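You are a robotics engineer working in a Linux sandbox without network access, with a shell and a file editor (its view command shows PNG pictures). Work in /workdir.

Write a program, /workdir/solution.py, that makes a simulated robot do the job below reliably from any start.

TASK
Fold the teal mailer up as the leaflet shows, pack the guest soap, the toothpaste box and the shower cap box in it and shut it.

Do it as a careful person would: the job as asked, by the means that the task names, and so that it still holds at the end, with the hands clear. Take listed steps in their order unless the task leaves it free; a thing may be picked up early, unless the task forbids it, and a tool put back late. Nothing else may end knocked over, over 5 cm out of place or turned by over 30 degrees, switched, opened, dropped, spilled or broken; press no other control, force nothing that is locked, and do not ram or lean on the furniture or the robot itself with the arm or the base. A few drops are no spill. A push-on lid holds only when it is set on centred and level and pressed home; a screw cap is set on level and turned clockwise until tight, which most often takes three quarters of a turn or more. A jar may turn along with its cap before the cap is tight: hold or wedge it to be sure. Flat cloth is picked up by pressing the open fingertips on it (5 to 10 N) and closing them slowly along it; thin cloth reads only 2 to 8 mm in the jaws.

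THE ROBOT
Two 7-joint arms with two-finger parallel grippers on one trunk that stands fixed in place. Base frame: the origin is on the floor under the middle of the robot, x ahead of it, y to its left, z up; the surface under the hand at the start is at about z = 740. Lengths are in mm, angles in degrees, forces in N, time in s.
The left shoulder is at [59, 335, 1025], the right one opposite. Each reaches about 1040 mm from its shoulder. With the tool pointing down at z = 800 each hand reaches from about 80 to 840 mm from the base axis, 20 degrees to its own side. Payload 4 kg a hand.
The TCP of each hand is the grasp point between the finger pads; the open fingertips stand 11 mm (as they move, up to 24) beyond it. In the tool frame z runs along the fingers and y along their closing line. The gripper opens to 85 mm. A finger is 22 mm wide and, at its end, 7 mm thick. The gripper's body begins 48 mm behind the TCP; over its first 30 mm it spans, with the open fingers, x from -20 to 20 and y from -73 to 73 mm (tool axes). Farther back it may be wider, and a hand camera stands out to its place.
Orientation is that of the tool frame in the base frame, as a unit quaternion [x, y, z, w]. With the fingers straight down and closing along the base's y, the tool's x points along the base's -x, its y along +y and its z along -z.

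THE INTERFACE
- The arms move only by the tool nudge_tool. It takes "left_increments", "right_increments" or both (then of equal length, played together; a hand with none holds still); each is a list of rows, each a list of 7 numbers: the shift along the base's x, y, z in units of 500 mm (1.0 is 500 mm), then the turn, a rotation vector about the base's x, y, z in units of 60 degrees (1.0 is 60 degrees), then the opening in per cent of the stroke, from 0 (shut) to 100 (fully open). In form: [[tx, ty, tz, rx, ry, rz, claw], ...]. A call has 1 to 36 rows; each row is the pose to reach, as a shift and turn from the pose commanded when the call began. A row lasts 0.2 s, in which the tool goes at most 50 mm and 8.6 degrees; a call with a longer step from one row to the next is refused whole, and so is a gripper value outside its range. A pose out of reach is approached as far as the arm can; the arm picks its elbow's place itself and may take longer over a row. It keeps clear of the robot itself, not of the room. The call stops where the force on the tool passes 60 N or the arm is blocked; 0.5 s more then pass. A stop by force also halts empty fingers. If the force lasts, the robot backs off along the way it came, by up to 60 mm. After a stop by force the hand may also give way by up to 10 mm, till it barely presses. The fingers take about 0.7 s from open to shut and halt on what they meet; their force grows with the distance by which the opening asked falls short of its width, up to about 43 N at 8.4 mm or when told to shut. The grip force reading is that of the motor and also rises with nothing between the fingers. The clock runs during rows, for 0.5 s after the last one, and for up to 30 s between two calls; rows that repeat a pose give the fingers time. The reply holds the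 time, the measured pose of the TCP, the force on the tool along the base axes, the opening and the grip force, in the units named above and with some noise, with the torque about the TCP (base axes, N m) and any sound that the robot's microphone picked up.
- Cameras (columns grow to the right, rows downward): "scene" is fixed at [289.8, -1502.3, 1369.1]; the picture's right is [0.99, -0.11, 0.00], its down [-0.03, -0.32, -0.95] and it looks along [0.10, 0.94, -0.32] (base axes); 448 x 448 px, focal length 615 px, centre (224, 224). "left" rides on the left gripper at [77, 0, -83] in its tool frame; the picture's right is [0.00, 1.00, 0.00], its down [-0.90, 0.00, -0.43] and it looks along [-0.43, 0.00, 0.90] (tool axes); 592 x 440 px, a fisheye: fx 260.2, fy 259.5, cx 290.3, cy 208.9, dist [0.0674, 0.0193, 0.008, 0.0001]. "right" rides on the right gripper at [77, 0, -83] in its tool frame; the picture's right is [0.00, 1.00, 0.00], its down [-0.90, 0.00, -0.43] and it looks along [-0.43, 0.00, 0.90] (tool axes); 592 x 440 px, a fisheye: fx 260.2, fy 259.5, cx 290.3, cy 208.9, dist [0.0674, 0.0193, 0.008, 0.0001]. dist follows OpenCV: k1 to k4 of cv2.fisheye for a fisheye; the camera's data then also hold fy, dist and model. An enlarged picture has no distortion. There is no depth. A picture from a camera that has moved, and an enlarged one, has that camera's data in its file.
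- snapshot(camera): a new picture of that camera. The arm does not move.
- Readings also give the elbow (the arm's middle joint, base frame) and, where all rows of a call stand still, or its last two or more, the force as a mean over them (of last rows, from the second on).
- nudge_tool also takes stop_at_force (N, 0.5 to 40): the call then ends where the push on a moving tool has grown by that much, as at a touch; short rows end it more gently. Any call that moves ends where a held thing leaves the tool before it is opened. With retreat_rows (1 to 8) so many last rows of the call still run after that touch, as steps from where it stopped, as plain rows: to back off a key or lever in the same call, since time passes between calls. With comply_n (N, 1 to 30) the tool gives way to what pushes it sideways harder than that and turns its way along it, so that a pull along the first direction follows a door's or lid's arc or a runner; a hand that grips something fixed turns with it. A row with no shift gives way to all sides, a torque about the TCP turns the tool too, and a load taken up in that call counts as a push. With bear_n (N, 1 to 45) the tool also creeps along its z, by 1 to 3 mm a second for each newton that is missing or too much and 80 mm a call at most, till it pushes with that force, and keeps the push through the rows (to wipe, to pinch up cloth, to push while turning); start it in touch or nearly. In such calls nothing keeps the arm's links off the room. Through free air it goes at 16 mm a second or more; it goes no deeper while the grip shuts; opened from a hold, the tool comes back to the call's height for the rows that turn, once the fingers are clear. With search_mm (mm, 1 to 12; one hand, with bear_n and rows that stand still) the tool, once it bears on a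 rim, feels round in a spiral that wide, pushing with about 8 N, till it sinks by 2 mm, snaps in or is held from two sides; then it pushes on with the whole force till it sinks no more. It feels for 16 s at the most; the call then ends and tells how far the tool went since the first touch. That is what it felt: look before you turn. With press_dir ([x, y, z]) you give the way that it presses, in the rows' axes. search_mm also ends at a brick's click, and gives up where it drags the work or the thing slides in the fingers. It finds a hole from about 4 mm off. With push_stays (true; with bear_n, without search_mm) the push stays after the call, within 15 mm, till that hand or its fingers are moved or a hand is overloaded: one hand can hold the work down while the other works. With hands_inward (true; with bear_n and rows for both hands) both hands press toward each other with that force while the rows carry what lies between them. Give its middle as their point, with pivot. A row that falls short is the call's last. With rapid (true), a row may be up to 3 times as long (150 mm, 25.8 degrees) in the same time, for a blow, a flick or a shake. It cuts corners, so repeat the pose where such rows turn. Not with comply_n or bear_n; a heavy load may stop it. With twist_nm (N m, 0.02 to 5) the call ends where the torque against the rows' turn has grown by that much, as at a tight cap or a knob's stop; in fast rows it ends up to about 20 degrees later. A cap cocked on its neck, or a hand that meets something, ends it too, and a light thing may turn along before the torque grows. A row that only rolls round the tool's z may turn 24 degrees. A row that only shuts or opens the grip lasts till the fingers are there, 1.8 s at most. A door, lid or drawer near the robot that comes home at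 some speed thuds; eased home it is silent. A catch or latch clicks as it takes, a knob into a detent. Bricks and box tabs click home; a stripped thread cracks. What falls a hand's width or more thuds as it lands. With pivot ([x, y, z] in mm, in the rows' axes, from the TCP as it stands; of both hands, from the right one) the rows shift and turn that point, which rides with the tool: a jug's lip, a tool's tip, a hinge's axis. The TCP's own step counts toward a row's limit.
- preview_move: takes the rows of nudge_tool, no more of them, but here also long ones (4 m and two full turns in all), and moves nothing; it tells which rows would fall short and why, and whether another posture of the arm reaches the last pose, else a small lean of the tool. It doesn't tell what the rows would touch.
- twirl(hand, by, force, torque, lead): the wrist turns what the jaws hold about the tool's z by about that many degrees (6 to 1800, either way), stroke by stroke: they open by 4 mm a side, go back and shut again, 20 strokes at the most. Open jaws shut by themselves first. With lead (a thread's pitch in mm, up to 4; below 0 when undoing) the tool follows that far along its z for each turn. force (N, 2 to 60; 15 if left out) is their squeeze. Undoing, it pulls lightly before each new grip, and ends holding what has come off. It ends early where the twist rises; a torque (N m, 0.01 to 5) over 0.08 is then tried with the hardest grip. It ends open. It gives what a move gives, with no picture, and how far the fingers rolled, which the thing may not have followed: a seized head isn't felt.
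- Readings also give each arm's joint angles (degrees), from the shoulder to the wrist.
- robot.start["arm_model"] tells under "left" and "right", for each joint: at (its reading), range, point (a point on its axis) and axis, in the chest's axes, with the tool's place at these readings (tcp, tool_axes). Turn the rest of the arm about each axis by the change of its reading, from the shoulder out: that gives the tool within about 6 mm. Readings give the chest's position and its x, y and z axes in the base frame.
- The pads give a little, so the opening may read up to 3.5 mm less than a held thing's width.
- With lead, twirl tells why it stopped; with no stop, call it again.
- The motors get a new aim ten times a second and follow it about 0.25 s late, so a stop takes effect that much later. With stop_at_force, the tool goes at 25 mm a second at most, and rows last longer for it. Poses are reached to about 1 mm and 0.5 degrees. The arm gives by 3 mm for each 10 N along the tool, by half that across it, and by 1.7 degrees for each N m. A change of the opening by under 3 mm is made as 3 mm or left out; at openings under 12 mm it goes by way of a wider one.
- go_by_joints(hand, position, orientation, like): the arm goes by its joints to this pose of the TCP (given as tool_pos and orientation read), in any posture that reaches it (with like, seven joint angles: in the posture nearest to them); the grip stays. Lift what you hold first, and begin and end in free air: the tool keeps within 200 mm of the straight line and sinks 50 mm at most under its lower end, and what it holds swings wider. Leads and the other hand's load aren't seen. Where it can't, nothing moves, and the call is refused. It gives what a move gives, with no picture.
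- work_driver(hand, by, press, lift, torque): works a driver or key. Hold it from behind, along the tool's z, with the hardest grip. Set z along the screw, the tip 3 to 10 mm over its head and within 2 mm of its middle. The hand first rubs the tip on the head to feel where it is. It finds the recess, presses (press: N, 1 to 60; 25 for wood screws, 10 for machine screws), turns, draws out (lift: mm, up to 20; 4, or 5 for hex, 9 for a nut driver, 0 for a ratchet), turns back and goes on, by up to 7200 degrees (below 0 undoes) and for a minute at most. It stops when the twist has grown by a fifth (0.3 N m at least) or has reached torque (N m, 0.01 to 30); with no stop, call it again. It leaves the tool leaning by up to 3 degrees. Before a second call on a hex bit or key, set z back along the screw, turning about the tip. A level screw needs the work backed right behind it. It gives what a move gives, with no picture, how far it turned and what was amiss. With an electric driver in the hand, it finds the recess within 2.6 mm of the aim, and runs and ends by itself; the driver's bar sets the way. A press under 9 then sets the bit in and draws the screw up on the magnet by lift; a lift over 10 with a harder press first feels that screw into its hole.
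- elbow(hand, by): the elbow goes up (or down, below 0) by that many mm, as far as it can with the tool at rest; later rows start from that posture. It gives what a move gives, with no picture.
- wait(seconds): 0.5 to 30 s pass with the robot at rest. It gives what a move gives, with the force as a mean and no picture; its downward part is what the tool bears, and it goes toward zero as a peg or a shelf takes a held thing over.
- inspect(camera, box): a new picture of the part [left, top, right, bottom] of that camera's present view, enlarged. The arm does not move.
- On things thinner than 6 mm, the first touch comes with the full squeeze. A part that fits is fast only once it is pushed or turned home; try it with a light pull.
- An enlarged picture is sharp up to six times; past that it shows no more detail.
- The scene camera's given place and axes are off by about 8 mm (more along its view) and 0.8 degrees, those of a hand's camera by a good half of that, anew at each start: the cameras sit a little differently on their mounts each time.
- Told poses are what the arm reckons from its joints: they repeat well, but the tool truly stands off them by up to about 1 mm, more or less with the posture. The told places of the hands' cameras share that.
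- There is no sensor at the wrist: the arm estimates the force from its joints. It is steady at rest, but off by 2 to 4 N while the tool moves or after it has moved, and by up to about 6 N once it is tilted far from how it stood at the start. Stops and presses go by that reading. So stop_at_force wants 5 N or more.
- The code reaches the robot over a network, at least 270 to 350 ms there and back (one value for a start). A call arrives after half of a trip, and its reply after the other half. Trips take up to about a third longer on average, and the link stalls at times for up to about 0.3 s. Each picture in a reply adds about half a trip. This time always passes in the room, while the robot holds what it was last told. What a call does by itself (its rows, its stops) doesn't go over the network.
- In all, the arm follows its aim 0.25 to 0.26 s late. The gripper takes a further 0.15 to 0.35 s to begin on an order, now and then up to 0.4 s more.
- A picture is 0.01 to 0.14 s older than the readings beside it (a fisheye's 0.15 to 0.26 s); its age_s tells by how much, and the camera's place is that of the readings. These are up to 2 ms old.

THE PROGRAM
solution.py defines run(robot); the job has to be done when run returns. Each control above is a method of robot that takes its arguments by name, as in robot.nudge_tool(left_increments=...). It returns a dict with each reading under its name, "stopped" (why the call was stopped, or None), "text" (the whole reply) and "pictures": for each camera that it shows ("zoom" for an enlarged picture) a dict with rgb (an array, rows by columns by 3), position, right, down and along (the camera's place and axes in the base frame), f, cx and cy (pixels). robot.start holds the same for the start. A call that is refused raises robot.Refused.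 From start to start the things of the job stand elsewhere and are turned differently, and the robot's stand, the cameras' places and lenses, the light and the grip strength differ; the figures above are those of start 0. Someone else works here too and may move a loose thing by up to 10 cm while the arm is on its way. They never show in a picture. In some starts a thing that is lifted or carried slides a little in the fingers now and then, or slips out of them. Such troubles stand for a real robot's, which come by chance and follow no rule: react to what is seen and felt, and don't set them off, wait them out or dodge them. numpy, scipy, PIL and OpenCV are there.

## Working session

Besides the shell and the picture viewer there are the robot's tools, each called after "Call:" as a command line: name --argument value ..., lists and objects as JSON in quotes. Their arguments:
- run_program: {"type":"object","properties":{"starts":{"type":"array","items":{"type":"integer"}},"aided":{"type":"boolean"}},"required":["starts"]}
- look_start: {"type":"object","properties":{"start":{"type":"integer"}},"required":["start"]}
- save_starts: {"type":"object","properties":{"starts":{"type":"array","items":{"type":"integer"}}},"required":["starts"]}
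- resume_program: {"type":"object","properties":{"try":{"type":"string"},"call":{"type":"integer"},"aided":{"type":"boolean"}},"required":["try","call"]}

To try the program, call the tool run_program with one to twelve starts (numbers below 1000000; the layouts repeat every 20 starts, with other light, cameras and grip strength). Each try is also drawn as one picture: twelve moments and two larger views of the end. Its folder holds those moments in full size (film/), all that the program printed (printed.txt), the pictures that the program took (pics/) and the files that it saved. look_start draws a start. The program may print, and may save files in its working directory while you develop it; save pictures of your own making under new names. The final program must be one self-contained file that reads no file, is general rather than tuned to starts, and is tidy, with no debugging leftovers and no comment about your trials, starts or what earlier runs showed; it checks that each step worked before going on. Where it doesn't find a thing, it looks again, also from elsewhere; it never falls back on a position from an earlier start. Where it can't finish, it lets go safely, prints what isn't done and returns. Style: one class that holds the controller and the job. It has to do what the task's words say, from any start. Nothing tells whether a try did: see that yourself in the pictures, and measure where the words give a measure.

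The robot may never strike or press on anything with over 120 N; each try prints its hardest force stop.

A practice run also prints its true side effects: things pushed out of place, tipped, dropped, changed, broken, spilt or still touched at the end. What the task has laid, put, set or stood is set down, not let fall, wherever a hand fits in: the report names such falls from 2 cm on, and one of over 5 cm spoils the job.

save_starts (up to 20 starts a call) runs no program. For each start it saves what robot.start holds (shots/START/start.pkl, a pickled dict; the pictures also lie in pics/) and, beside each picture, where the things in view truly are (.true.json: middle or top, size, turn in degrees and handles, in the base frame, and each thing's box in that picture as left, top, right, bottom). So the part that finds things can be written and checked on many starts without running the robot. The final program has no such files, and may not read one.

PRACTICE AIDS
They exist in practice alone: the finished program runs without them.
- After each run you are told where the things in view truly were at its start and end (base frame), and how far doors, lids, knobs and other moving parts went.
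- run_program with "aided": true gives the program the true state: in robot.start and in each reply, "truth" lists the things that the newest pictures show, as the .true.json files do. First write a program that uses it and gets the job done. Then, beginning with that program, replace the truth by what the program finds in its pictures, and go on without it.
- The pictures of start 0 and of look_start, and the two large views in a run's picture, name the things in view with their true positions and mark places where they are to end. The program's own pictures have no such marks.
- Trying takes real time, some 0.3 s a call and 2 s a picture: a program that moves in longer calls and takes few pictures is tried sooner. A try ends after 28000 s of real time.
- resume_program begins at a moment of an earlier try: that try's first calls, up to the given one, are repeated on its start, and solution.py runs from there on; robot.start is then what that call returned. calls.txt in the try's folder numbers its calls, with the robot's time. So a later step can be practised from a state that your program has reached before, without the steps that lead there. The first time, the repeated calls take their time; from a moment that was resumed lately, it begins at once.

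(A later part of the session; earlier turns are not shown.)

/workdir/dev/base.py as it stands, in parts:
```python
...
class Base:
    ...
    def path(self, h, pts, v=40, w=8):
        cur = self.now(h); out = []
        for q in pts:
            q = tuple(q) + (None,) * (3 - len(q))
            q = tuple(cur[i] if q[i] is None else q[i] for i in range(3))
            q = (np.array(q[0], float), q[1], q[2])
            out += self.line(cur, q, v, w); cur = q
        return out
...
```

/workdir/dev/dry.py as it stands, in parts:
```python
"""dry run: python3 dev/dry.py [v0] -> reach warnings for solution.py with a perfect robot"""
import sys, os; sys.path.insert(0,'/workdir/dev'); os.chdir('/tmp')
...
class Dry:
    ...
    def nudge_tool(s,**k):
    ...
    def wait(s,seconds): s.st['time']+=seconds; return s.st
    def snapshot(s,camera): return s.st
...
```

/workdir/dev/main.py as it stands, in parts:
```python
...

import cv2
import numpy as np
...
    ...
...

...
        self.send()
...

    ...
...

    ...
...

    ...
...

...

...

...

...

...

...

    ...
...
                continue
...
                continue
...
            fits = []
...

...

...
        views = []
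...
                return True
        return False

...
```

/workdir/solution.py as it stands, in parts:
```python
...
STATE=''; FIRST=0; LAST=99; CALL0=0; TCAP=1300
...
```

View /workdir/pics/a.png

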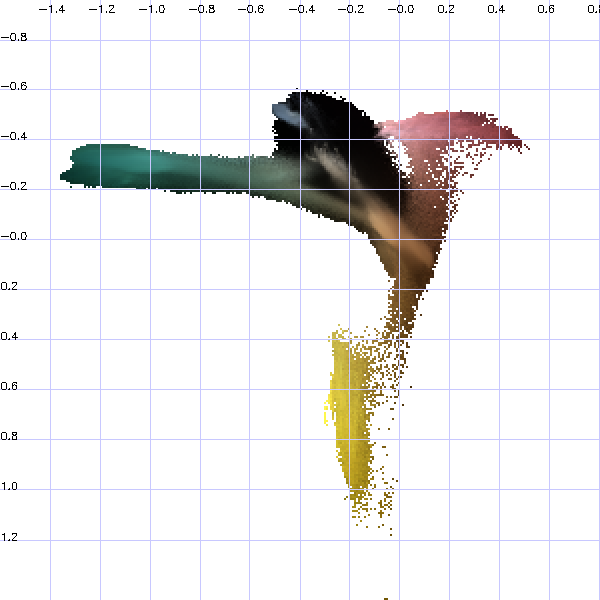

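```bash
cd /workdir; mkdir -p src
cat > src/a_head.py <<'EOF'
"""Fold the teal mailer, pack the soap, the toothpaste and the shower cap in it and shut it.

Work axes: u to the robot's right, v ahead, z up from the table; mm and degrees.
Mailer axes: the origin is the middle of its base, v points to the lid.
A hand's pose is [u, v, z, heading, lean_u, lean_v, gap]: the point between its fingertips, its
turn about the fingers (0: camera toward +v), the lean of its wrist and its opening.
In mailer axes each hand counts u toward its own side, so that one stroke serves both hands.
"""
import cv2
import numpy as np
from scipy.ndimage import map_coordinates
from scipy.optimize import least_squares
from scipy.spatial.transform import Rotation
from scipy.stats import siegelslopes

RIGHT, LEFT = 1, -1
HANDS = {RIGHT: 'right', LEFT: 'left'}
TO_BASE = np.array([[0., 1, 0], [-1, 0, 0], [0, 0, 1]])
TABLE = np.array([0., 0, 740])
SHOULDER = np.array([335., 59, 285])
HALF_CARD = 1.4
FRONT, BACK, INNER, OUTER = (0, -1, 0), (0, 1, 0), (-1, 0, 0), (1, 0, 0)
SOAP, CAP, PASTE = 'guest soap', 'shower cap box', 'toothpaste box'
SIZES = {SOAP: (68, 44, 18), CAP: (56, 42, 17), PASTE: (88, 26, 18)}
CELL = 4
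GRID = np.dstack(np.meshgrid(np.arange(-700., 700, CELL), np.arange(0., 1000, CELL)))


def vec(*values):
    return np.array(values, float)


def wrap(angle):
    return (angle + 180) % 360 - 180


def turn(*vector):
    return cv2.Rodrigues(np.radians(vec(*vector)))[0]


def placed(place, points):
    """Points of a thing that lies at place = (u, v, turn), in work axes."""
    points = np.array(points, float)
    points[..., :2] = points[..., :2] @ turn(0, 0, place[2])[:2, :2].T + place[:2]
    return points


def tool_axes(heading, lean_u, lean_v):
    return turn(-lean_v, lean_u, 0) @ turn(0, 0, heading + 90) @ np.diag([1., -1, -1])


def tip_length(gap):
    """How far the fingertips stand beyond the TCP at this opening."""
    return np.sqrt(57.5 ** 2 - (gap / 2 - 5.7) ** 2) - 33


def disc(radius):
    return cv2.getStructuringElement(cv2.MORPH_ELLIPSE, (2 * int(radius) + 1,) * 2)


def distance_to(mask):
    return cv2.distanceTransform(np.uint8(mask == 0), cv2.DIST_L2, cv2.DIST_MASK_PRECISE)


def cut_blank():
    """The mailer's panels: name -> (parent, point on its crease, points round its outline)."""
    def whole(half):
        return half + [(-u, v) for u, v in half[::-1]]

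    def outline(corners):
        ends = zip(np.array(corners), np.roll(corners, -1, axis=0))
        return np.vstack([np.linspace([*a, 0], [*b, 0], int(np.hypot(*b - a) / 7) + 1, False)
                          for a, b in ends])

    ear = [(95, 57), (145, 57), (145, 99), (120, 113), (95, 115.5)]
    wing = [(87, 120.5), (100, 123), (112, 129), (125, 140), (135, 153), (142, 165), (142, 199),
            (87, 218.5)]
    panels = {
        'base': (None, (0, 0), whole([(98.3, -54.5), (98.3, 54.5)])),
        'front': ('base', (0, -54.5), whole([(95, -54.5), (95, -117)])),
        'back': ('base', (0, 54.5), whole([(95, 54.5), (95, 117.6)])),
        'lid': ('back', (0, 117.6), whole([(87, 117.6), (87, 223.4)])),
        'flap': ('lid', (0, 223.4), whole([(83, 223.4), (83, 261), (77, 277), (61, 283)]))}
    for side in (1, -1):
        for name, parent, crease, corners in [
                ('front_ear', 'front', 95, [(u, -v) for u, v in ear]),
                ('back_ear', 'back', 95, ear),
                ('wing', 'lid', 87, wing),
                ('outer', 'base', 98.3, [(98.3, -56), (161.3, -56), (161.3, 56), (98.3, 56)]),
                ('top', ('outer', side), 161.3, [(161.3, -53), (168, -53), (168, 53), (161.3, 53)]),
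                ('inner', ('top', side), 168, [(168, -52), (229.5, -49), (229.5, 49), (168, 52)])]:
            panels[name, side] = parent, (side * crease, 0), [(side * u, v) for u, v in corners]
    return {name: (parent, vec(*crease, 0), outline(corners))
            for name, (parent, crease, corners) in panels.items()}


PANELS = cut_blank()


def panel_frames(fold):
    """Each panel's turn and shift in mailer axes, given the angles of the creases."""
    frames = {'base': (np.eye(3), vec(0, 0, HALF_CARD))}
    for name, (parent, crease, _) in PANELS.items():
        if parent:
            bend = turn(*np.sign([crease[1], -crease[0], 0]) * fold.get(name, 0))
            axes, shift = frames[parent]
            frames[name] = axes @ bend, shift + axes @ (crease - bend @ crease)
    return frames


def on_panel(fold, name, *point):
    """Where a point of the flat blank gets to; its z counts toward the inner face."""
    axes, shift = panel_frames(fold)[name]
    return axes @ point + shift


class MailerJob:
    """Controller, sight and the steps of the job. A move or look that fails raises RuntimeError."""

    def __init__(self, robot):
        self.robot = robot
        self.reading = robot.start
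        self.sent = {hand: self.measured(hand, 60 * hand) for hand in HANDS}
        self.aim = dict(self.sent)
        self.rows = []
        self.clicks = 0
        self.holds = {}
        self.carrying = False
        self.mounts = {hand: np.zeros(6) for hand in HANDS}
        self.views = []
        self.place = vec(0, 0, 0)
        self.fold = dict.fromkeys(PANELS, 0.)
        self.items = {}
        self.packed = set()
        self.edge = self.free = self.far = self.middle = None

EOF
cat > src/b_motion.py <<'EOF'
    # ---------------------------------------------------------------- moving

    def measured(self, hand, near_heading, gap=None):
        name = HANDS[hand]
        axes = TO_BASE.T @ Rotation.from_quat(self.reading[name + '_orientation']).as_matrix()
        gap = min(85, self.reading[name + '_width']) if gap is None else gap
        up = -axes[:, 2]
        lean = up[:2] / (np.hypot(*up[:2]) + 1e-9) * np.degrees(np.arccos(min(1, up[2])))
        camera = turn(-lean[1], lean[0], 0).T @ axes[:, 0]
        heading = near_heading + wrap(np.degrees(np.arctan2(-camera[0], camera[1])) - near_heading)
        tcp = TO_BASE.T @ (self.reading[name + '_tool_pos'] - TABLE)
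        return np.r_[tcp + tip_length(gap) * axes[:, 2], heading, lean, gap]

    @staticmethod
    def change(start, end):
        """The shift of the TCP and the rotation vector from one pose to another."""
        a, b = tool_axes(*start[3:6]), tool_axes(*end[3:6])
        shift = end[:3] - tip_length(end[6]) * b[:, 2] - start[:3] + tip_length(start[6]) * a[:, 2]
        return shift, Rotation.from_matrix(b @ a.T).as_rotvec(degrees=True)

    @staticmethod
    def ease(hand, pose):
        """How far a nearly upright pose lies inside the arm's reach and the wrist's range."""
        wrist = pose[:3] - 325 * tool_axes(*pose[3:6])[:, 2]
        reach = np.linalg.norm(wrist - SHOULDER * [hand, 1, 1])
        bearing = np.degrees(np.arctan2(SHOULDER[0] - hand * wrist[0], wrist[1] - SHOULDER[1]))
        return min(reach - 265, 722 - reach, 150 - abs(hand * pose[3] - bearing))

    def side(self, hand):
        """The side of the mailer that lies toward this hand."""
        return hand if abs(wrap(self.place[2])) < 90 else -hand

    def pose(self, hand, at=None, heading=None, lean=None, gap=None, z=None, by=0, pad=None):
        """A pose given in mailer axes, in work axes; what is left out stays as it is.

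        With pad, the tip of the finger on that side goes to the point, not the middle of the two.
        """
        mirror = vec(self.side(hand), 1, 1)
        axes = turn(0, 0, self.place[2]) * mirror
        pose = self.aim[hand].copy()
        if at is not None:
            pose[:3] = placed(self.place, mirror * at)
        if heading is not None:
            pose[3] = wrap(mirror[0] * heading + self.place[2] - 15 * hand) + 15 * hand
        if lean is not None:
            pose[4:6] = axes[:2, :2] @ lean
        if gap is not None:
            pose[6] = gap
        if z is not None:
            pose[2] = z
        if pad is not None:
            closing = tool_axes(*pose[3:6])[:, 1]
            pose[:3] -= np.sign(closing @ axes @ pad) * closing * pose[6] / 2
        pose[:3] += axes @ (by * np.ones(3))
        return pose

    def to(self, hand, *args, speed=200, **kwargs):
        self.glide({hand: self.pose(hand, *args, **kwargs)}, speed)

    def glide(self, goals, speed=200):
        """Queue the rows that take one hand or both straight to poses in work axes."""
        count = 1
        for hand, goal in goals.items():
            way = goal - self.aim[hand]
            lean = np.hypot(*way[4:6])
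            count = max(count, np.linalg.norm(way[:3]) / (.2 * speed), abs(way[3]) / 18)
            if lean > .01 or np.linalg.norm(way[:3]) > .01 or abs(way[6]) > .01:
                count = max(count, np.hypot(abs(way[3]) + lean / 2, lean) / 8)
        count = int(np.ceil(count))
        start, self.aim = self.aim, {**self.aim, **goals}
        self.rows += [{hand: start[hand] + (self.aim[hand] - start[hand]) * (k + 1) / count
                       for hand in HANDS} for k in range(count)]

    def dwell(self, seconds):
        self.rows += [self.aim] * round(seconds / .2)

    def grip(self, hand, gap):
        """Queue a change of the opening with the arm at rest."""
        pose = self.aim[hand].copy()
        pose[:3] += (tip_length(gap) - tip_length(pose[6])) * tool_axes(*pose[3:6])[:, 2]
        pose[6] = gap
        self.glide({hand: pose})
        self.dwell(.6)

    def increments(self, hand):
        rows = []
        for row in self.rows[:36]:
            shift, twist = self.change(self.sent[hand], row[hand])
            if np.linalg.norm(twist) > 120:
                break
            opening = np.clip(row[hand][6] / .85, 0, 100)
            rows.append(np.r_[TO_BASE @ shift / 500, TO_BASE @ twist / 60, opening].tolist())
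        return rows

    def send(self, **options):
        """Play the queued rows. Card that springs off a finger stops a call; the rest follows."""
        stops = 0
        while self.rows:
            hands = [hand for hand in HANDS
                     if any(abs(row[hand] - self.sent[hand]).max() > 1e-6 for row in self.rows[:36])]
            if not hands:
                self.reading = self.robot.wait(seconds=max(.5, .2 * len(self.rows[:36])))
                self.rows = self.rows[36:]
                continue
            moves = {HANDS[hand] + '_increments': self.increments(hand) for hand in hands}
            count = min(map(len, moves.values()))
            rows, self.rows, goal, self.aim = self.rows, [], self.aim, self.sent
            self.reading = self.robot.nudge_tool(
                **{name: move[:count] for name, move in moves.items()}, **options)
            text, why = self.reading['text'], self.reading['stopped']
            self.clicks += text.count('click')
            if not why and 'out of reach' not in text:
                self.sent, self.rows, self.aim = rows[count - 1], rows[count:], goal
                continue
            number = re.search(r'row (\d+)', why or text)
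            last = min(int(number[1]), count) - 1 if number else count - 1
            self.aim = self.sent = {**rows[last], **{
                hand: self.measured(hand, rows[last][hand][3], rows[last][hand][6]) for hand in hands}}
            stops += 1
            if stops > 5 or (why and (self.carrying or 'left the tool' not in why)):
                raise RuntimeError(why or 'a pose is out of reach')
            rest = rows[last if why else last + 1:]
            if rest:
                self.glide(rest[0], 100)
                self.rows, self.aim = self.rows + rest[1:], goal

    def withdraw(self, *hands):
        """Raise hands to their own sides, from where their cameras see the mailer."""
        goals = {hand: vec(np.clip(self.place[0], -90, 90) + 135 * hand,
                           np.clip(self.place[1], 400, 560), 270, -60 * hand, 0, 0, 85)
                 for hand in hands}
        if any(abs(goals[hand] - self.aim[hand]).max() > 20 for hand in hands):
            self.glide({hand: self.pose(hand, z=max(250, self.aim[hand][2])) for hand in hands})
            self.glide(goals)

EOF
sed -i 's/^import cv2$/import re\n\nimport cv2/' src/a_head.py
cat > src/c_sight.py <<'EOF'
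    # ---------------------------------------------------------------- seeing

    @staticmethod
    def sort_colours(hand, picture):
        """A hand camera's picture as masks of table, card and items, with the camera's data."""
        rgb = cv2.GaussianBlur(np.float32(picture['rgb']), (0, 0), .7)
        red, green, blue = np.log(rgb + 12).transpose(2, 0, 1)
        a, b = red - green, green - blue
        teal = (a < -.25) & (b - a > .27) & (b > -.2)
        wood = (a > .15) & (b > .2) & (abs(a - b) < .3) & (rgb[..., 0] > 60)
        if wood.sum() < 2000:
            raise RuntimeError('the table is not in view')
        a, b, light = (layer - np.median(layer[wood]) for layer in (a, b, green))
        table = (a > -.2) & (a + b > -.33) & (abs(a - b) < .22) & (light > -1.3)
        colours = {SOAP: (a - b > .28) & (a > -.15), CAP: (b - a > .45) & (b > .25),
                   PASTE: (a + b < -.38) & (abs(a - b) < .25) & (light > -.15) & ~teal}
        votes = {'mailer': np.float32(teal) - table}
        for name, mask in colours.items():
            mask = cv2.morphologyEx(np.uint8(mask), cv2.MORPH_CLOSE, disc(2))
            votes[name] = np.where(mask, 1, -np.float32(table | teal))
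        depth = np.where(teal, .5 - distance_to(~teal), distance_to(teal) - .5)
        return {'hand': hand, 'lens': picture, 'table': table, 'votes': votes,
                'outside': cv2.GaussianBlur(depth, (0, 0), .8), 'to_table': distance_to(table),
                'origin': TO_BASE.T @ (picture['position'] - TABLE),
                'axes': TO_BASE.T @ np.transpose([picture[k] for k in ('right', 'down', 'along')])}

    def view(self, hand):
        self.send()
        name = HANDS[hand]
        return self.sort_colours(hand, self.robot.snapshot(camera=name)['pictures'][name])

    def project(self, view, points):
        mount, lens = self.mounts[view['hand']], view['lens']
        rays = ((points - view['origin']) @ view['axes'] - mount[:3]) @ turn(*mount[3:])
        off = np.hypot(rays[..., :1], rays[..., 1:2]) + 1e-9
        angle = np.minimum(np.arctan2(off, rays[..., 2:]), 1.5)
        bent = angle * np.polyval([*lens['dist'][::-1], 1], angle ** 2)
        return rays[..., :2] / off * bent * [lens['f'], lens['fy']] + [lens['cx'], lens['cy']]

    def from_above(self, view, layer, z=0):
        """A layer of a view, laid on the grid of the table."""
        pixels = self.project(view, np.dstack([GRID, np.full(GRID.shape[:2], z)]))
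        return cv2.remap(np.float32(layer), np.float32(pixels), None, cv2.INTER_LINEAR)

    @staticmethod
    def paint(shape, polygons):
        mask = np.zeros(shape[:2], np.uint8)
        for polygon in polygons:
            cv2.fillPoly(mask, [np.int32(np.round(polygon * 16))], 1, shift=4)
        return mask

    def footprint(self, faces):
        return self.paint(GRID.shape, [(face[:, :2] - GRID[0, 0]) / CELL for face in faces])

    def silhouette(self, view, faces):
        pixels = self.project(view, np.vstack(faces))
        ends = np.cumsum([len(face) for face in faces])[:-1]
        return self.paint(view['table'].shape, np.split(pixels, ends))

    def agreement(self, views, name, faces):
        """The pixels of a thing's colour that these faces cover, less those that show no such thing."""
        masks = [self.silhouette(view, faces) for view in views]
        return sum(cv2.mean(view['votes'][name], mask)[0] * cv2.countNonZero(mask)
                   for view, mask in zip(views, masks))

    @staticmethod
    def climb(score, values, steps, halvings):
        best = score(values)
        for level in range(halvings + 1):
            for _ in range(12):
                before = best
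                for step in np.vstack([np.diag(steps), -np.diag(steps)]) / 2 ** level:
                    trial = score(values + step)
                    if trial > best:
                        values, best = values + step, trial
                if best == before:
                    break
        return values, best

    @staticmethod
    def mailer_faces(place, fold):
        spin = turn(0, 0, place[2])
        return [PANELS[name][2] @ (spin @ axes).T + spin @ shift + [place[0], place[1], 0]
                for name, (axes, shift) in panel_frames(fold).items()]

    def rim(self, view, gate):
        """The outline points that this view shows against the table, and their offset to the seen face."""
        faces = self.mailer_faces(self.place, self.fold)
        normals = np.vstack([np.tile(turn(0, 0, self.place[2]) @ axes[:, 2], (len(face), 1))
                             for face, (axes, _) in zip(faces, panel_frames(self.fold).values())])
        points = np.vstack(faces)
        offsets = HALF_CARD * normals * np.sign(((view['origin'] - points) * normals).sum(1))[:, None]
        body = cv2.morphologyEx(self.silhouette(view, faces), cv2.MORPH_CLOSE, disc(3))
        pixels = self.project(view, points).T[::-1]
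        inner = map_coordinates(cv2.erode(body, disc(2)), pixels, order=0, cval=1)
        outside = map_coordinates(view['outside'], pixels, order=1, cval=99)
        to_table = map_coordinates(view['to_table'], pixels, order=1, cval=99)
        chosen = (inner == 0) & (abs(outside) < gate) & (to_table < 4 + np.maximum(0, -outside))
        return chosen, offsets[chosen]

    def refine(self, views, creases=(), calibrate=False):
        """Fit the mailer's outline: its place, these creases and, at will, the cameras' mounts."""
        def errors(values):
            self.place = values[1:4].copy()
            self.fold.update(zip(creases, values[4:]))
            if calibrate:
                self.mounts = dict(zip(HANDS, values[-12:].reshape(2, 6).copy()))
            points = np.vstack(self.mailer_faces(self.place, self.fold))
            off = np.concatenate([
                map_coordinates(view['outside'], self.project(view, points[chosen] + offsets).T[::-1],
                                order=1, mode='nearest', output=float)
                for view, (chosen, offsets) in zip(views, rims)]) - values[0]
            return np.r_[off / (1 + (off / gate * 3) ** 2) ** .25, (values - prior) / spread]

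        prior = np.r_[0, self.place, [self.fold[name] for name in creases], [0] * 12 * calibrate]
        spread = np.r_[.3, 10, 10, 5, [10] * len(creases), [4, 4, 4, .5, .5, .5] * 2 * calibrate]
        values = prior
        for gate in (16, 8, 4, 2.5) if calibrate else (6, 3):
            rims = [self.rim(view, gate) for view in views]
            values = least_squares(errors, values, x_scale=spread, max_nfev=12).x
            errors(values)
        return sum(chosen.sum() for chosen, _ in rims)

    def misfit(self, views):
        """The share of the mailer's silhouette by which it differs from what is seen."""
        wrong = area = 0
        for view in views:
            mask = self.silhouette(view, self.mailer_faces(self.place, self.fold))
            votes, away = view['votes']['mailer'], distance_to(mask)
            wrong += ((votes < 0) & (cv2.erode(mask, disc(3)) > 0)).sum()
            wrong += ((votes > 0) & (away > 3) & (away < 30)).sum()
            area += ((votes > 0) & (mask > 0)).sum()
        return wrong / max(area, 1) if area > 1500 else 1.

    def track(self, views, ranges):
        """Find the mailer near where it was, and the angle of each given crease within its range."""
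        def score(values):
            faces = self.mailer_faces(values, {**self.fold, **dict(zip(ranges, values[3:]))})
            return self.agreement(views, 'mailer', faces) - abs(values - expected)[3:].sum()

        values = expected = np.r_[self.place, [self.fold[name] for name in ranges]]
        for steps in ([16, 16, 6] + [0] * len(ranges), [4, 4, 2] + [6] * len(ranges)):
            for k, (low, high) in enumerate(ranges.values(), 3):
                values = max((np.r_[values[:k], angle, values[k + 1:]]
                              for angle in (values[k], *range(low, high + 1, 8))), key=score)
            values, _ = self.climb(score, values, steps, 2)
        self.place = values[:3]
        self.fold.update(zip(ranges, values[3:]))
        return self.refine(views, list(ranges)) > 25 and self.misfit(views) < .1

    def find_blank(self, views):
        """Search the whole table for the flat blank."""
        votes = np.clip(sum(self.from_above(view, view['votes']['mailer']) for view in views), -1, 1)
        half, best = 300 // CELL, []
        for angle in range(-180, 180, 4):
            faces = self.mailer_faces(vec(0, 0, angle), {})
            shape = self.paint((2 * half + 1,) * 2, [face[:, :2] / CELL + half for face in faces])
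            match = cv2.matchTemplate(np.pad(votes, half), np.float32(shape), cv2.TM_CCORR)
            _, score, _, (column, row) = cv2.minMaxLoc(match)
            best.append((score, *GRID[row, column], angle))
        self.place = vec(*max(best)[1:])

    @staticmethod
    def item_faces(place, size, floor=0):
        ring = vec((-1, -1), (1, -1), (1, 1), (-1, 1)) * size[:2] / 2
        low, high = (placed(place, np.c_[ring, [z] * 4]) for z in (floor, floor + size[2]))
        return [high] + [vec(low[k - 1], low[k], high[k], high[k - 1]) for k in range(4)]

    def find_item(self, views, name, floor=0):
        """An item's place and its size as it lies, or None if these views don't show it."""
        length, width, height = SIZES[name]
        votes = sum(self.from_above(view, view['votes'][name], floor + height) for view in views)
        blobs = cv2.morphologyEx(np.uint8(votes > .3), cv2.MORPH_OPEN, disc(1))
        count, labels, stats, _ = cv2.connectedComponentsWithStats(blobs)
        found, best = None, .5
        for label in range(1, count):
            if not .3 < stats[label, cv2.CC_STAT_AREA] * CELL ** 2 / (length * width) < 2.6:
                continue
            blob = labels == label
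            ring = abs(distance_to(blob) - 4) < 1.5
            if (votes[ring] < 0).mean() < .35:
                continue
            middle, sides, angle = cv2.minAreaRect(np.float32(GRID[blob]))
            guess = vec(*middle, angle + 90 * (sides[0] < sides[1]))
            fits = []
            for size, trust in (((length, width, height), 1), ((length, height, width), .92)):
                place, score = self.climb(
                    lambda at: self.agreement(views, name, self.item_faces(at, size, floor)),
                    guess, [4, 4, 6], 3)
                fits.append((score * trust, place, size))
            _, place, size = max(fits, key=lambda fit: fit[0])
            faces = self.item_faces(place, size, floor)
            share = max(cv2.mean(view['votes'][name], self.silhouette(view, faces))[0] for view in views)
            if share > best:
                found, best = (place, size), share
        return found

    def map_table(self, views):
        """Find the table's near edge, its free top and how far the room behind the mailer goes."""
        table = np.uint8(sum(self.from_above(view, view['table']) > .5 for view in views) > 0)
        table = cv2.morphologyEx(table, cv2.MORPH_OPEN, disc(2))
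        blank = cv2.dilate(self.footprint(self.mailer_faces(self.place, {})), disc(3))
        columns = np.nonzero((abs(GRID[0, :, 0]) < 430) & table.any(0))[0]
        rows = table.argmax(0)[columns]
        bare = blank[:, columns].cumsum(0)[rows, range(len(rows))] == 0
        if bare.sum() < 30:
            raise RuntimeError("the table's edge is not in view")
        u, v = GRID[rows[bare], columns[bare]].T
        self.edge = np.poly1d(tuple(siegelslopes(v - CELL / 2, u)))
        things = [face for item in self.items.values() for face in self.item_faces(*item)]
        top = table | blank | cv2.dilate(self.footprint(things), disc(3))
        depth = GRID[..., 1] - self.edge(GRID[..., 0])
        self.free = (cv2.morphologyEx(top, cv2.MORPH_CLOSE, disc(6)) > 0) & (depth > 0)
        ends = GRID[self.free & (abs(depth - 150) < CELL)][:, 0]
        self.middle = float(np.clip(ends.min() + 480, 30, 80))
        behind = ~self.free & (depth > 200) & (abs(GRID[..., 0] - self.middle) < 320)
        self.far = GRID[behind][:, 1].min(initial=GRID[-1, 0, 1])

    def survey(self):
        """Look at the table from several sides, which also tells how the cameras sit on the hands."""
        views = []
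        for spread in (0, 70):
            for u, v, z, heading in ((190, 420, 320, 170), (200, 520, 300, 80), (180, 590, 300, 0),
                                     (140, 480, 270, -70)):
                self.glide({hand: vec((u + spread) * hand, v, z, heading * hand, 0, 0, 85)
                            for hand in HANDS})
                views += [self.view(hand) for hand in HANDS]
            self.views = views = views[-8:]
            self.find_blank(views)
            seen = self.refine(views, calibrate=True) > 300 and self.misfit(views) < .05
            found = {name: self.find_item(views, name) for name in SIZES}
            self.items.update({name: item for name, item in found.items() if item})
            if seen and len(self.items) == len(SIZES):
                self.map_table(views)
                return True
        return False

EOF
cat > src/d_job.py <<'EOF'
    def run(self):
        self.survey()


def run(robot):
    MailerJob(robot).run()
EOF
cat > dev/wrap.py <<'EOF'

import pickle, time, traceback, builtins
from PIL import Image
_log = open('log.txt', 'w')
def print(*a): _log.write(' '.join(map(str, a)) + '\n'); _log.flush()
def fmt(v, d=0): return '(' + ','.join('%.*f' % (d, x) for x in v) + ')'
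TN = {'front wall': 'front', 'back wall': 'back', 'lid': 'lid', 'tuck flap': 'flap'}
for _s, _n in ((1, 'right'), (-1, 'left')):
    for _a, _b in (('front ear', 'front_ear'), ('back ear', 'back_ear'), ('outer wall', 'outer'), ('wall top', 'top'), ('inner wall', 'inner'), ('lid wing', 'wing')): TN[_n+' '+_a] = (_b, _s)
def short(k): return k if isinstance(k, str) else ''.join(w[0] for w in k[0].split('_')) + '+-'[k[1] < 0]
class Halt(BaseException): pass
class Spy:
    def __init__(s, r): s.r = r; s.start = r.start; s.Refused = r.Refused; s.n = CALL0; s.T = {}; s.t0 = time.time()
    def __getattr__(s, name):
        def call(**k):
            s.n += 1
            if s.n > CALL0+700 or time.time()-s.t0 > 3000: raise Halt('cap')
            o = getattr(s.r, name)(**k)
            if o.get('time', 0) > s.start['time']+TCAP: raise Halt('time cap')
            if name != 'snapshot': s.T = {}
            for t in o.get('truth') or []: s.T[t['name']] = t
            if name == 'nudge_tool':
                for l in o['text'].split('\n'):
                    if l.strip() and not l.startswith(('left_', 'right_', 'time', 'chest', 'left joints', 'right joints', 'hardest', 'stops so')): print('   !%d' % s.n, l[:150])
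                for h in ('left', 'right'):
                    if h+'_increments' not in k: continue
                    q = np.array(o[h+'_joint angles']); e = o[h+'_elbow']; f = np.linalg.norm(o[h+'_wrist_force'])
                    if e[2] < 1130 or abs(e[1]) > 540 or (abs(q) > vec(165, 120, 165, 142, 165, 114, 168)).any() or q[5] < 8: print('   ?%d' % s.n, h, 'elbow', fmt(e), 'q', fmt(q))
                    if f > 30: print('   ?%d' % s.n, h, 'force', fmt(o[h+'_wrist_force']))
            return o
        return call
KEEP = ('mounts', 'place', 'fold', 'items', 'packed', 'edge', 'free', 'far', 'middle', 'holds', 'sent', 'aim', 'clicks')
class Dev(MailerJob):
    def state(self): return {k: getattr(self, k) for k in KEEP}
    def view(self, hand):
        v = super().view(hand); n = 'p%03d' % self.robot.n
        pickle.dump(dict(hand=hand, pic=dict(v['lens']), truth=self.robot.T, state={k: x for k, x in self.state().items() if k != 'free'}), open(n+'.pkl', 'wb')); return v
    def true(self):
        T = self.robot.T; out = ''
        if 'teal mailer' in T:
            m = T['teal mailer']; d = self.place - vec(-m['centre'][1], m['centre'][0], m['yaw']+90); d[2] = wrap(d[2])
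            out += ' err' + fmt(d, 1) + (' tilt%s' % m['tilt'] if m['tilt'] else '')
        for n, k in TN.items():
            t = T.get('teal mailer '+n)
            if t and not (abs(t['now']-self.fold[k]) < 4 and min(abs(t['now']), abs(t['now']-90)) < 4): out += ' %s=%.0f/%.0f' % (short(k), t['now'], self.fold[k])
        return out
    def say(self, tag):
        self.send(); o = self.reading
        print('  ', tag, '#%d' % self.robot.n, *['%s%s F%s w%.0f g%.0f' % (n[0].upper(), fmt(turn(0, 0, -self.place[2]) @ (self.measured(h, 0)[:3]-[*self.place[:2], 0])*[self.side(h), 1, 1]), fmt(o[n+'_wrist_force']), o[n+'_width'], o[n+'_grip_force']) for h, n in HANDS.items() if self.aim[h][2] < 245], self.true())
    def track(self, views, ranges):
        ok = super().track(views, ranges); print('  look #%d' % self.robot.n, '' if ok else 'FAILED', fmt(self.place), 'mis%.3f' % self.misfit(views), self.true()); return ok
    def find_item(self, views, name, floor=0):
        f = super().find_item(views, name, floor); t = self.robot.T.get(name); out = 'None'
        if f:
            out = fmt(f[0]) + ('' if f[1] == SIZES[name] else ' ON SIDE')
            if t: d = f[0]-vec(-t['centre'][1], t['centre'][0], t['yaw']+90); d[2] = wrap(2*d[2])/2; out += ' err'+fmt(d, 1)+' z%.0f/%.0f' % (t['centre'][2]-749, floor) + (' tilt%s' % t['tilt'] if t.get('tilt') else '')
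        print('  item #%d' % self.robot.n, name.split()[-2 if name != SOAP else -1], out); return f
    def survey(self):
        t = time.process_time(); ok = super().survey()
        print('  survey', ok, fmt(self.place), self.true(), 'mis%.3f' % self.misfit(self.views), 'edge', self.edge is not None and fmt(self.edge.c, 3), 'far', self.far, 'mid', self.middle, 'cpu%.0f' % (time.process_time()-t)); return ok
    def attempt(self, what, *a, **k):
        self.k = getattr(self, 'k', -1) + 1
        if self.k < FIRST: return True
        if self.k > LAST: raise Halt('last')
        self.send(); pickle.dump((self.robot.n, self.state()), open('state%d.pkl' % self.k, 'wb'))
        print('STEP', self.k, what, '#%d t=%.0f real=%.0f' % (self.robot.n, self.reading['time'], time.time()-self.robot.t0)); return super().attempt(what, *a, **k)
def run(robot):
    j = Dev(Spy(robot))
    if STATE:
        import zlib, base64
        j.__dict__.update(pickle.loads(zlib.decompress(base64.b64decode(STATE)))[1])
    try: j.run()
    except Halt as e: print('HALT', e)
    except Exception: print(traceback.format_exc())
    print('END #%d t=%.0f real=%.0f' % (j.robot.n, j.reading['time'], time.time()-j.robot.t0), time.strftime('%H:%M:%S'))
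EOF
cat > dev/mk <<'EOF'
#!/usr/bin/env python3
"""dev/mk final | dev/mk [last=N] [from=RUN:STEP] [say=1] [cap=S]; lines '#> tag' in src become self.say(tag) with say=1"""
import sys,glob,re,pickle,zlib,base64,os
os.chdir('/workdir'); o=dict(a.split('=') for a in sys.argv[1:] if '=' in a)
s=''.join(open(f).read() for f in sorted(glob.glob('src/*.py')))
clean=re.sub(r' *#> .*\n','',s); open('dev/main.py','w').write(clean)
if 'final' in sys.argv: open('solution.py','w').write(clean); sys.exit()
s=re.sub(r'#> (.*)\n',r"self.say('\1')\n",s) if o.get('say') else clean
st,first,n='',0,0
if 'from' in o:
    r,first=o['from'].split(':'); d=glob.glob(f'runs/{r}*')[0]; b=open(f'{d}/state{first}.pkl','rb').read(); n=pickle.loads(b)[0]; st=base64.b64encode(zlib.compress(b)).decode(); print('resume',d,'call',n)
open('solution.py','w').write(s+f"\nSTATE={st!r}; FIRST={first}; LAST={o.get('last',99)}; CALL0={n}; TCAP={o.get('cap',1300)}\n"+open('dev/wrap.py').read())
EOF
chmod +x dev/mk; dev/mk; cat > /tmp/t.py <<'EOF'
import sys,pickle,json,time; sys.path.insert(0,'/workdir/dev')
from main import *
np.set_printoptions(precision=1,suppress=True)
class Rb: pass
for n in range(20):
    r=Rb(); r.start=S=pickle.load(open(f'/workdir/shots/{n}/start.pkl','rb')); j=MailerJob(r); t=time.time()
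    V=[j.sort_colours(h,S['pictures'][HANDS[h]]) for h in HANDS]
    T={t['name']:t for c in('scene','left','right') for t in json.load(open(f'/workdir/shots/{n}/pics/000_{c}.true.json'))['things']}
    tr=lambda k: vec(-T[k]['centre'][1],T[k]['centre'][0],wrap(T[k]['yaw']+90))
    j.find_blank(V); k=j.refine(V,calibrate=True)
    j.items={m:f for m in SIZES if (f:=j.find_item(V,m))}; j.map_table(V)
    print(n,tr('teal mailer'),j.place-tr('teal mailer'),'%.3f'%j.misfit(V),[int(np.hypot(*(j.items[m][0]-tr(m))[:2])) if m in j.items else None for m in SIZES],'edge %.1f %.0f'%(np.degrees(j.edge[1]),j.edge[0]),j.far,j.middle,'%.1fs'%(time.time()-t))
EOF
timeout 500 python3 /tmp/t.py
```

```text
0 [-11. 357.  -7.] [ 0.5 -0.9 -0.1] 0.000 [1, 3, 3] edge 0.0 270 720.0 30.0 0.8s
1 [-142.  621.  -93.] [-0.3  0.6 -0. ] 0.003 [0, 1, 432] edge 0.0 370 900.0 30.0 0.9s
2 [-85. 569.  40.] [ 2.4 -3.9 -0.1] 0.001 [3, 5, 984] edge 0.0 314 840.0 30.0 0.8s
3 [ 81. 536.  17.] [ 4.2  0.  -0.4] 0.001 [4, 6, 5] edge 0.0 370 864.0 30.0 0.7s
4 [185. 602.   7.] [-0.5  4.7 -0.3] 0.031 [6, 5, 4] edge 0.0 374 904.0 30.0 0.7s
5 [ 99. 524. -63.] [ 4.4  7.5 -0.2] 0.001 [9, 10, 7] edge 0.0 326 788.0 30.0 0.7s
6 [-88. 435. -20.] [-1.8  2.1 -0.3] 0.001 [3, 3, 517] edge 0.0 318 680.0 30.0 0.7s
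7 [-117.  504.  -48.] [ 1.4 -0.8 -0.1] 0.012 [2, 1, 208] edge 0.0 318 748.0 30.0 0.7s
8 [-40. 399. -87.] [ 3.8 -0.5 -0.7] 0.001 [3, 5, 6] edge 1.0 299 708.0 30.0 0.8s
9 [ 63. 401. -31.] [ 2.7  3.4 -0.2] 0.001 [4, 5, 550] edge 0.0 222 756.0 30.0 0.7s
10 [ 71. 387. -26.] [ 1.  -1.7  0.3] 0.001 [2, 2, 6] edge 2.8 308 704.0 30.0 0.8s
11 [-11. 598. -57.] [0.7 0.7 0.6] 0.001 [3, 2, 4] edge 0.0 370 912.0 30.0 0.8s
12 [108. 484. 118.] [ 0.5 -0.9 -0.2] 0.001 [5, 3, 1] edge 0.0 266 800.0 30.0 0.7s
13 [-151.  622. -137.] [-2.5 -1.4  0.1] 0.001 [3, 4, 1089] edge 0.0 362 844.0 30.0 0.8s
14 [-108.  534.  -57.] [ 5.9 -0.2 -0.1] 0.013 [7, 5, 571] edge 0.0 318 780.0 30.0 0.7s
15 [ 64. 524. -60.] [1.5 2.4 0.7] 0.023 [4, 2, 249] edge 0.0 274 748.0 30.0 0.8s
16 [ 80. 564.   5.] [ 0.2  3.9 -0.6] 0.001 [4, 6, 3] edge 0.0 374 936.0 30.0 0.7s
17 [ 120.  564. -153.] [ 4.2 -2.7  0.2] 0.000 [4, 3, 657] edge 0.0 314 808.0 30.0 0.7s
18 [  61.  459. -105.] [0.5 1.1 0.3] 0.001 [1, 0, 10] edge 0.0 222 736.0 30.0 0.7s
19 [-75. 402.  41.] [-0.6  3.1  0.6] 0.001 [3, 2, 3] edge 0.0 222 724.0 30.0 0.7s
```

```bash
cd /workdir && ls && ls dev src
```

```text
dev
pics
runs
shots
solution.py
src
start0
dev:
arm.py
base.py
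cam.py
ctl.py
dry.py
e.py
e1.py
e2.py
e3.py
geo.py
last
lg
main.py
mk
mont
s1.py
s2.py
s3.py
s4.py
s5.py
s6.py
s7.py
s8.py
up.py
wrap.py

src:
a_head.py
b_motion.py
c_sight.py
d_job.py
```

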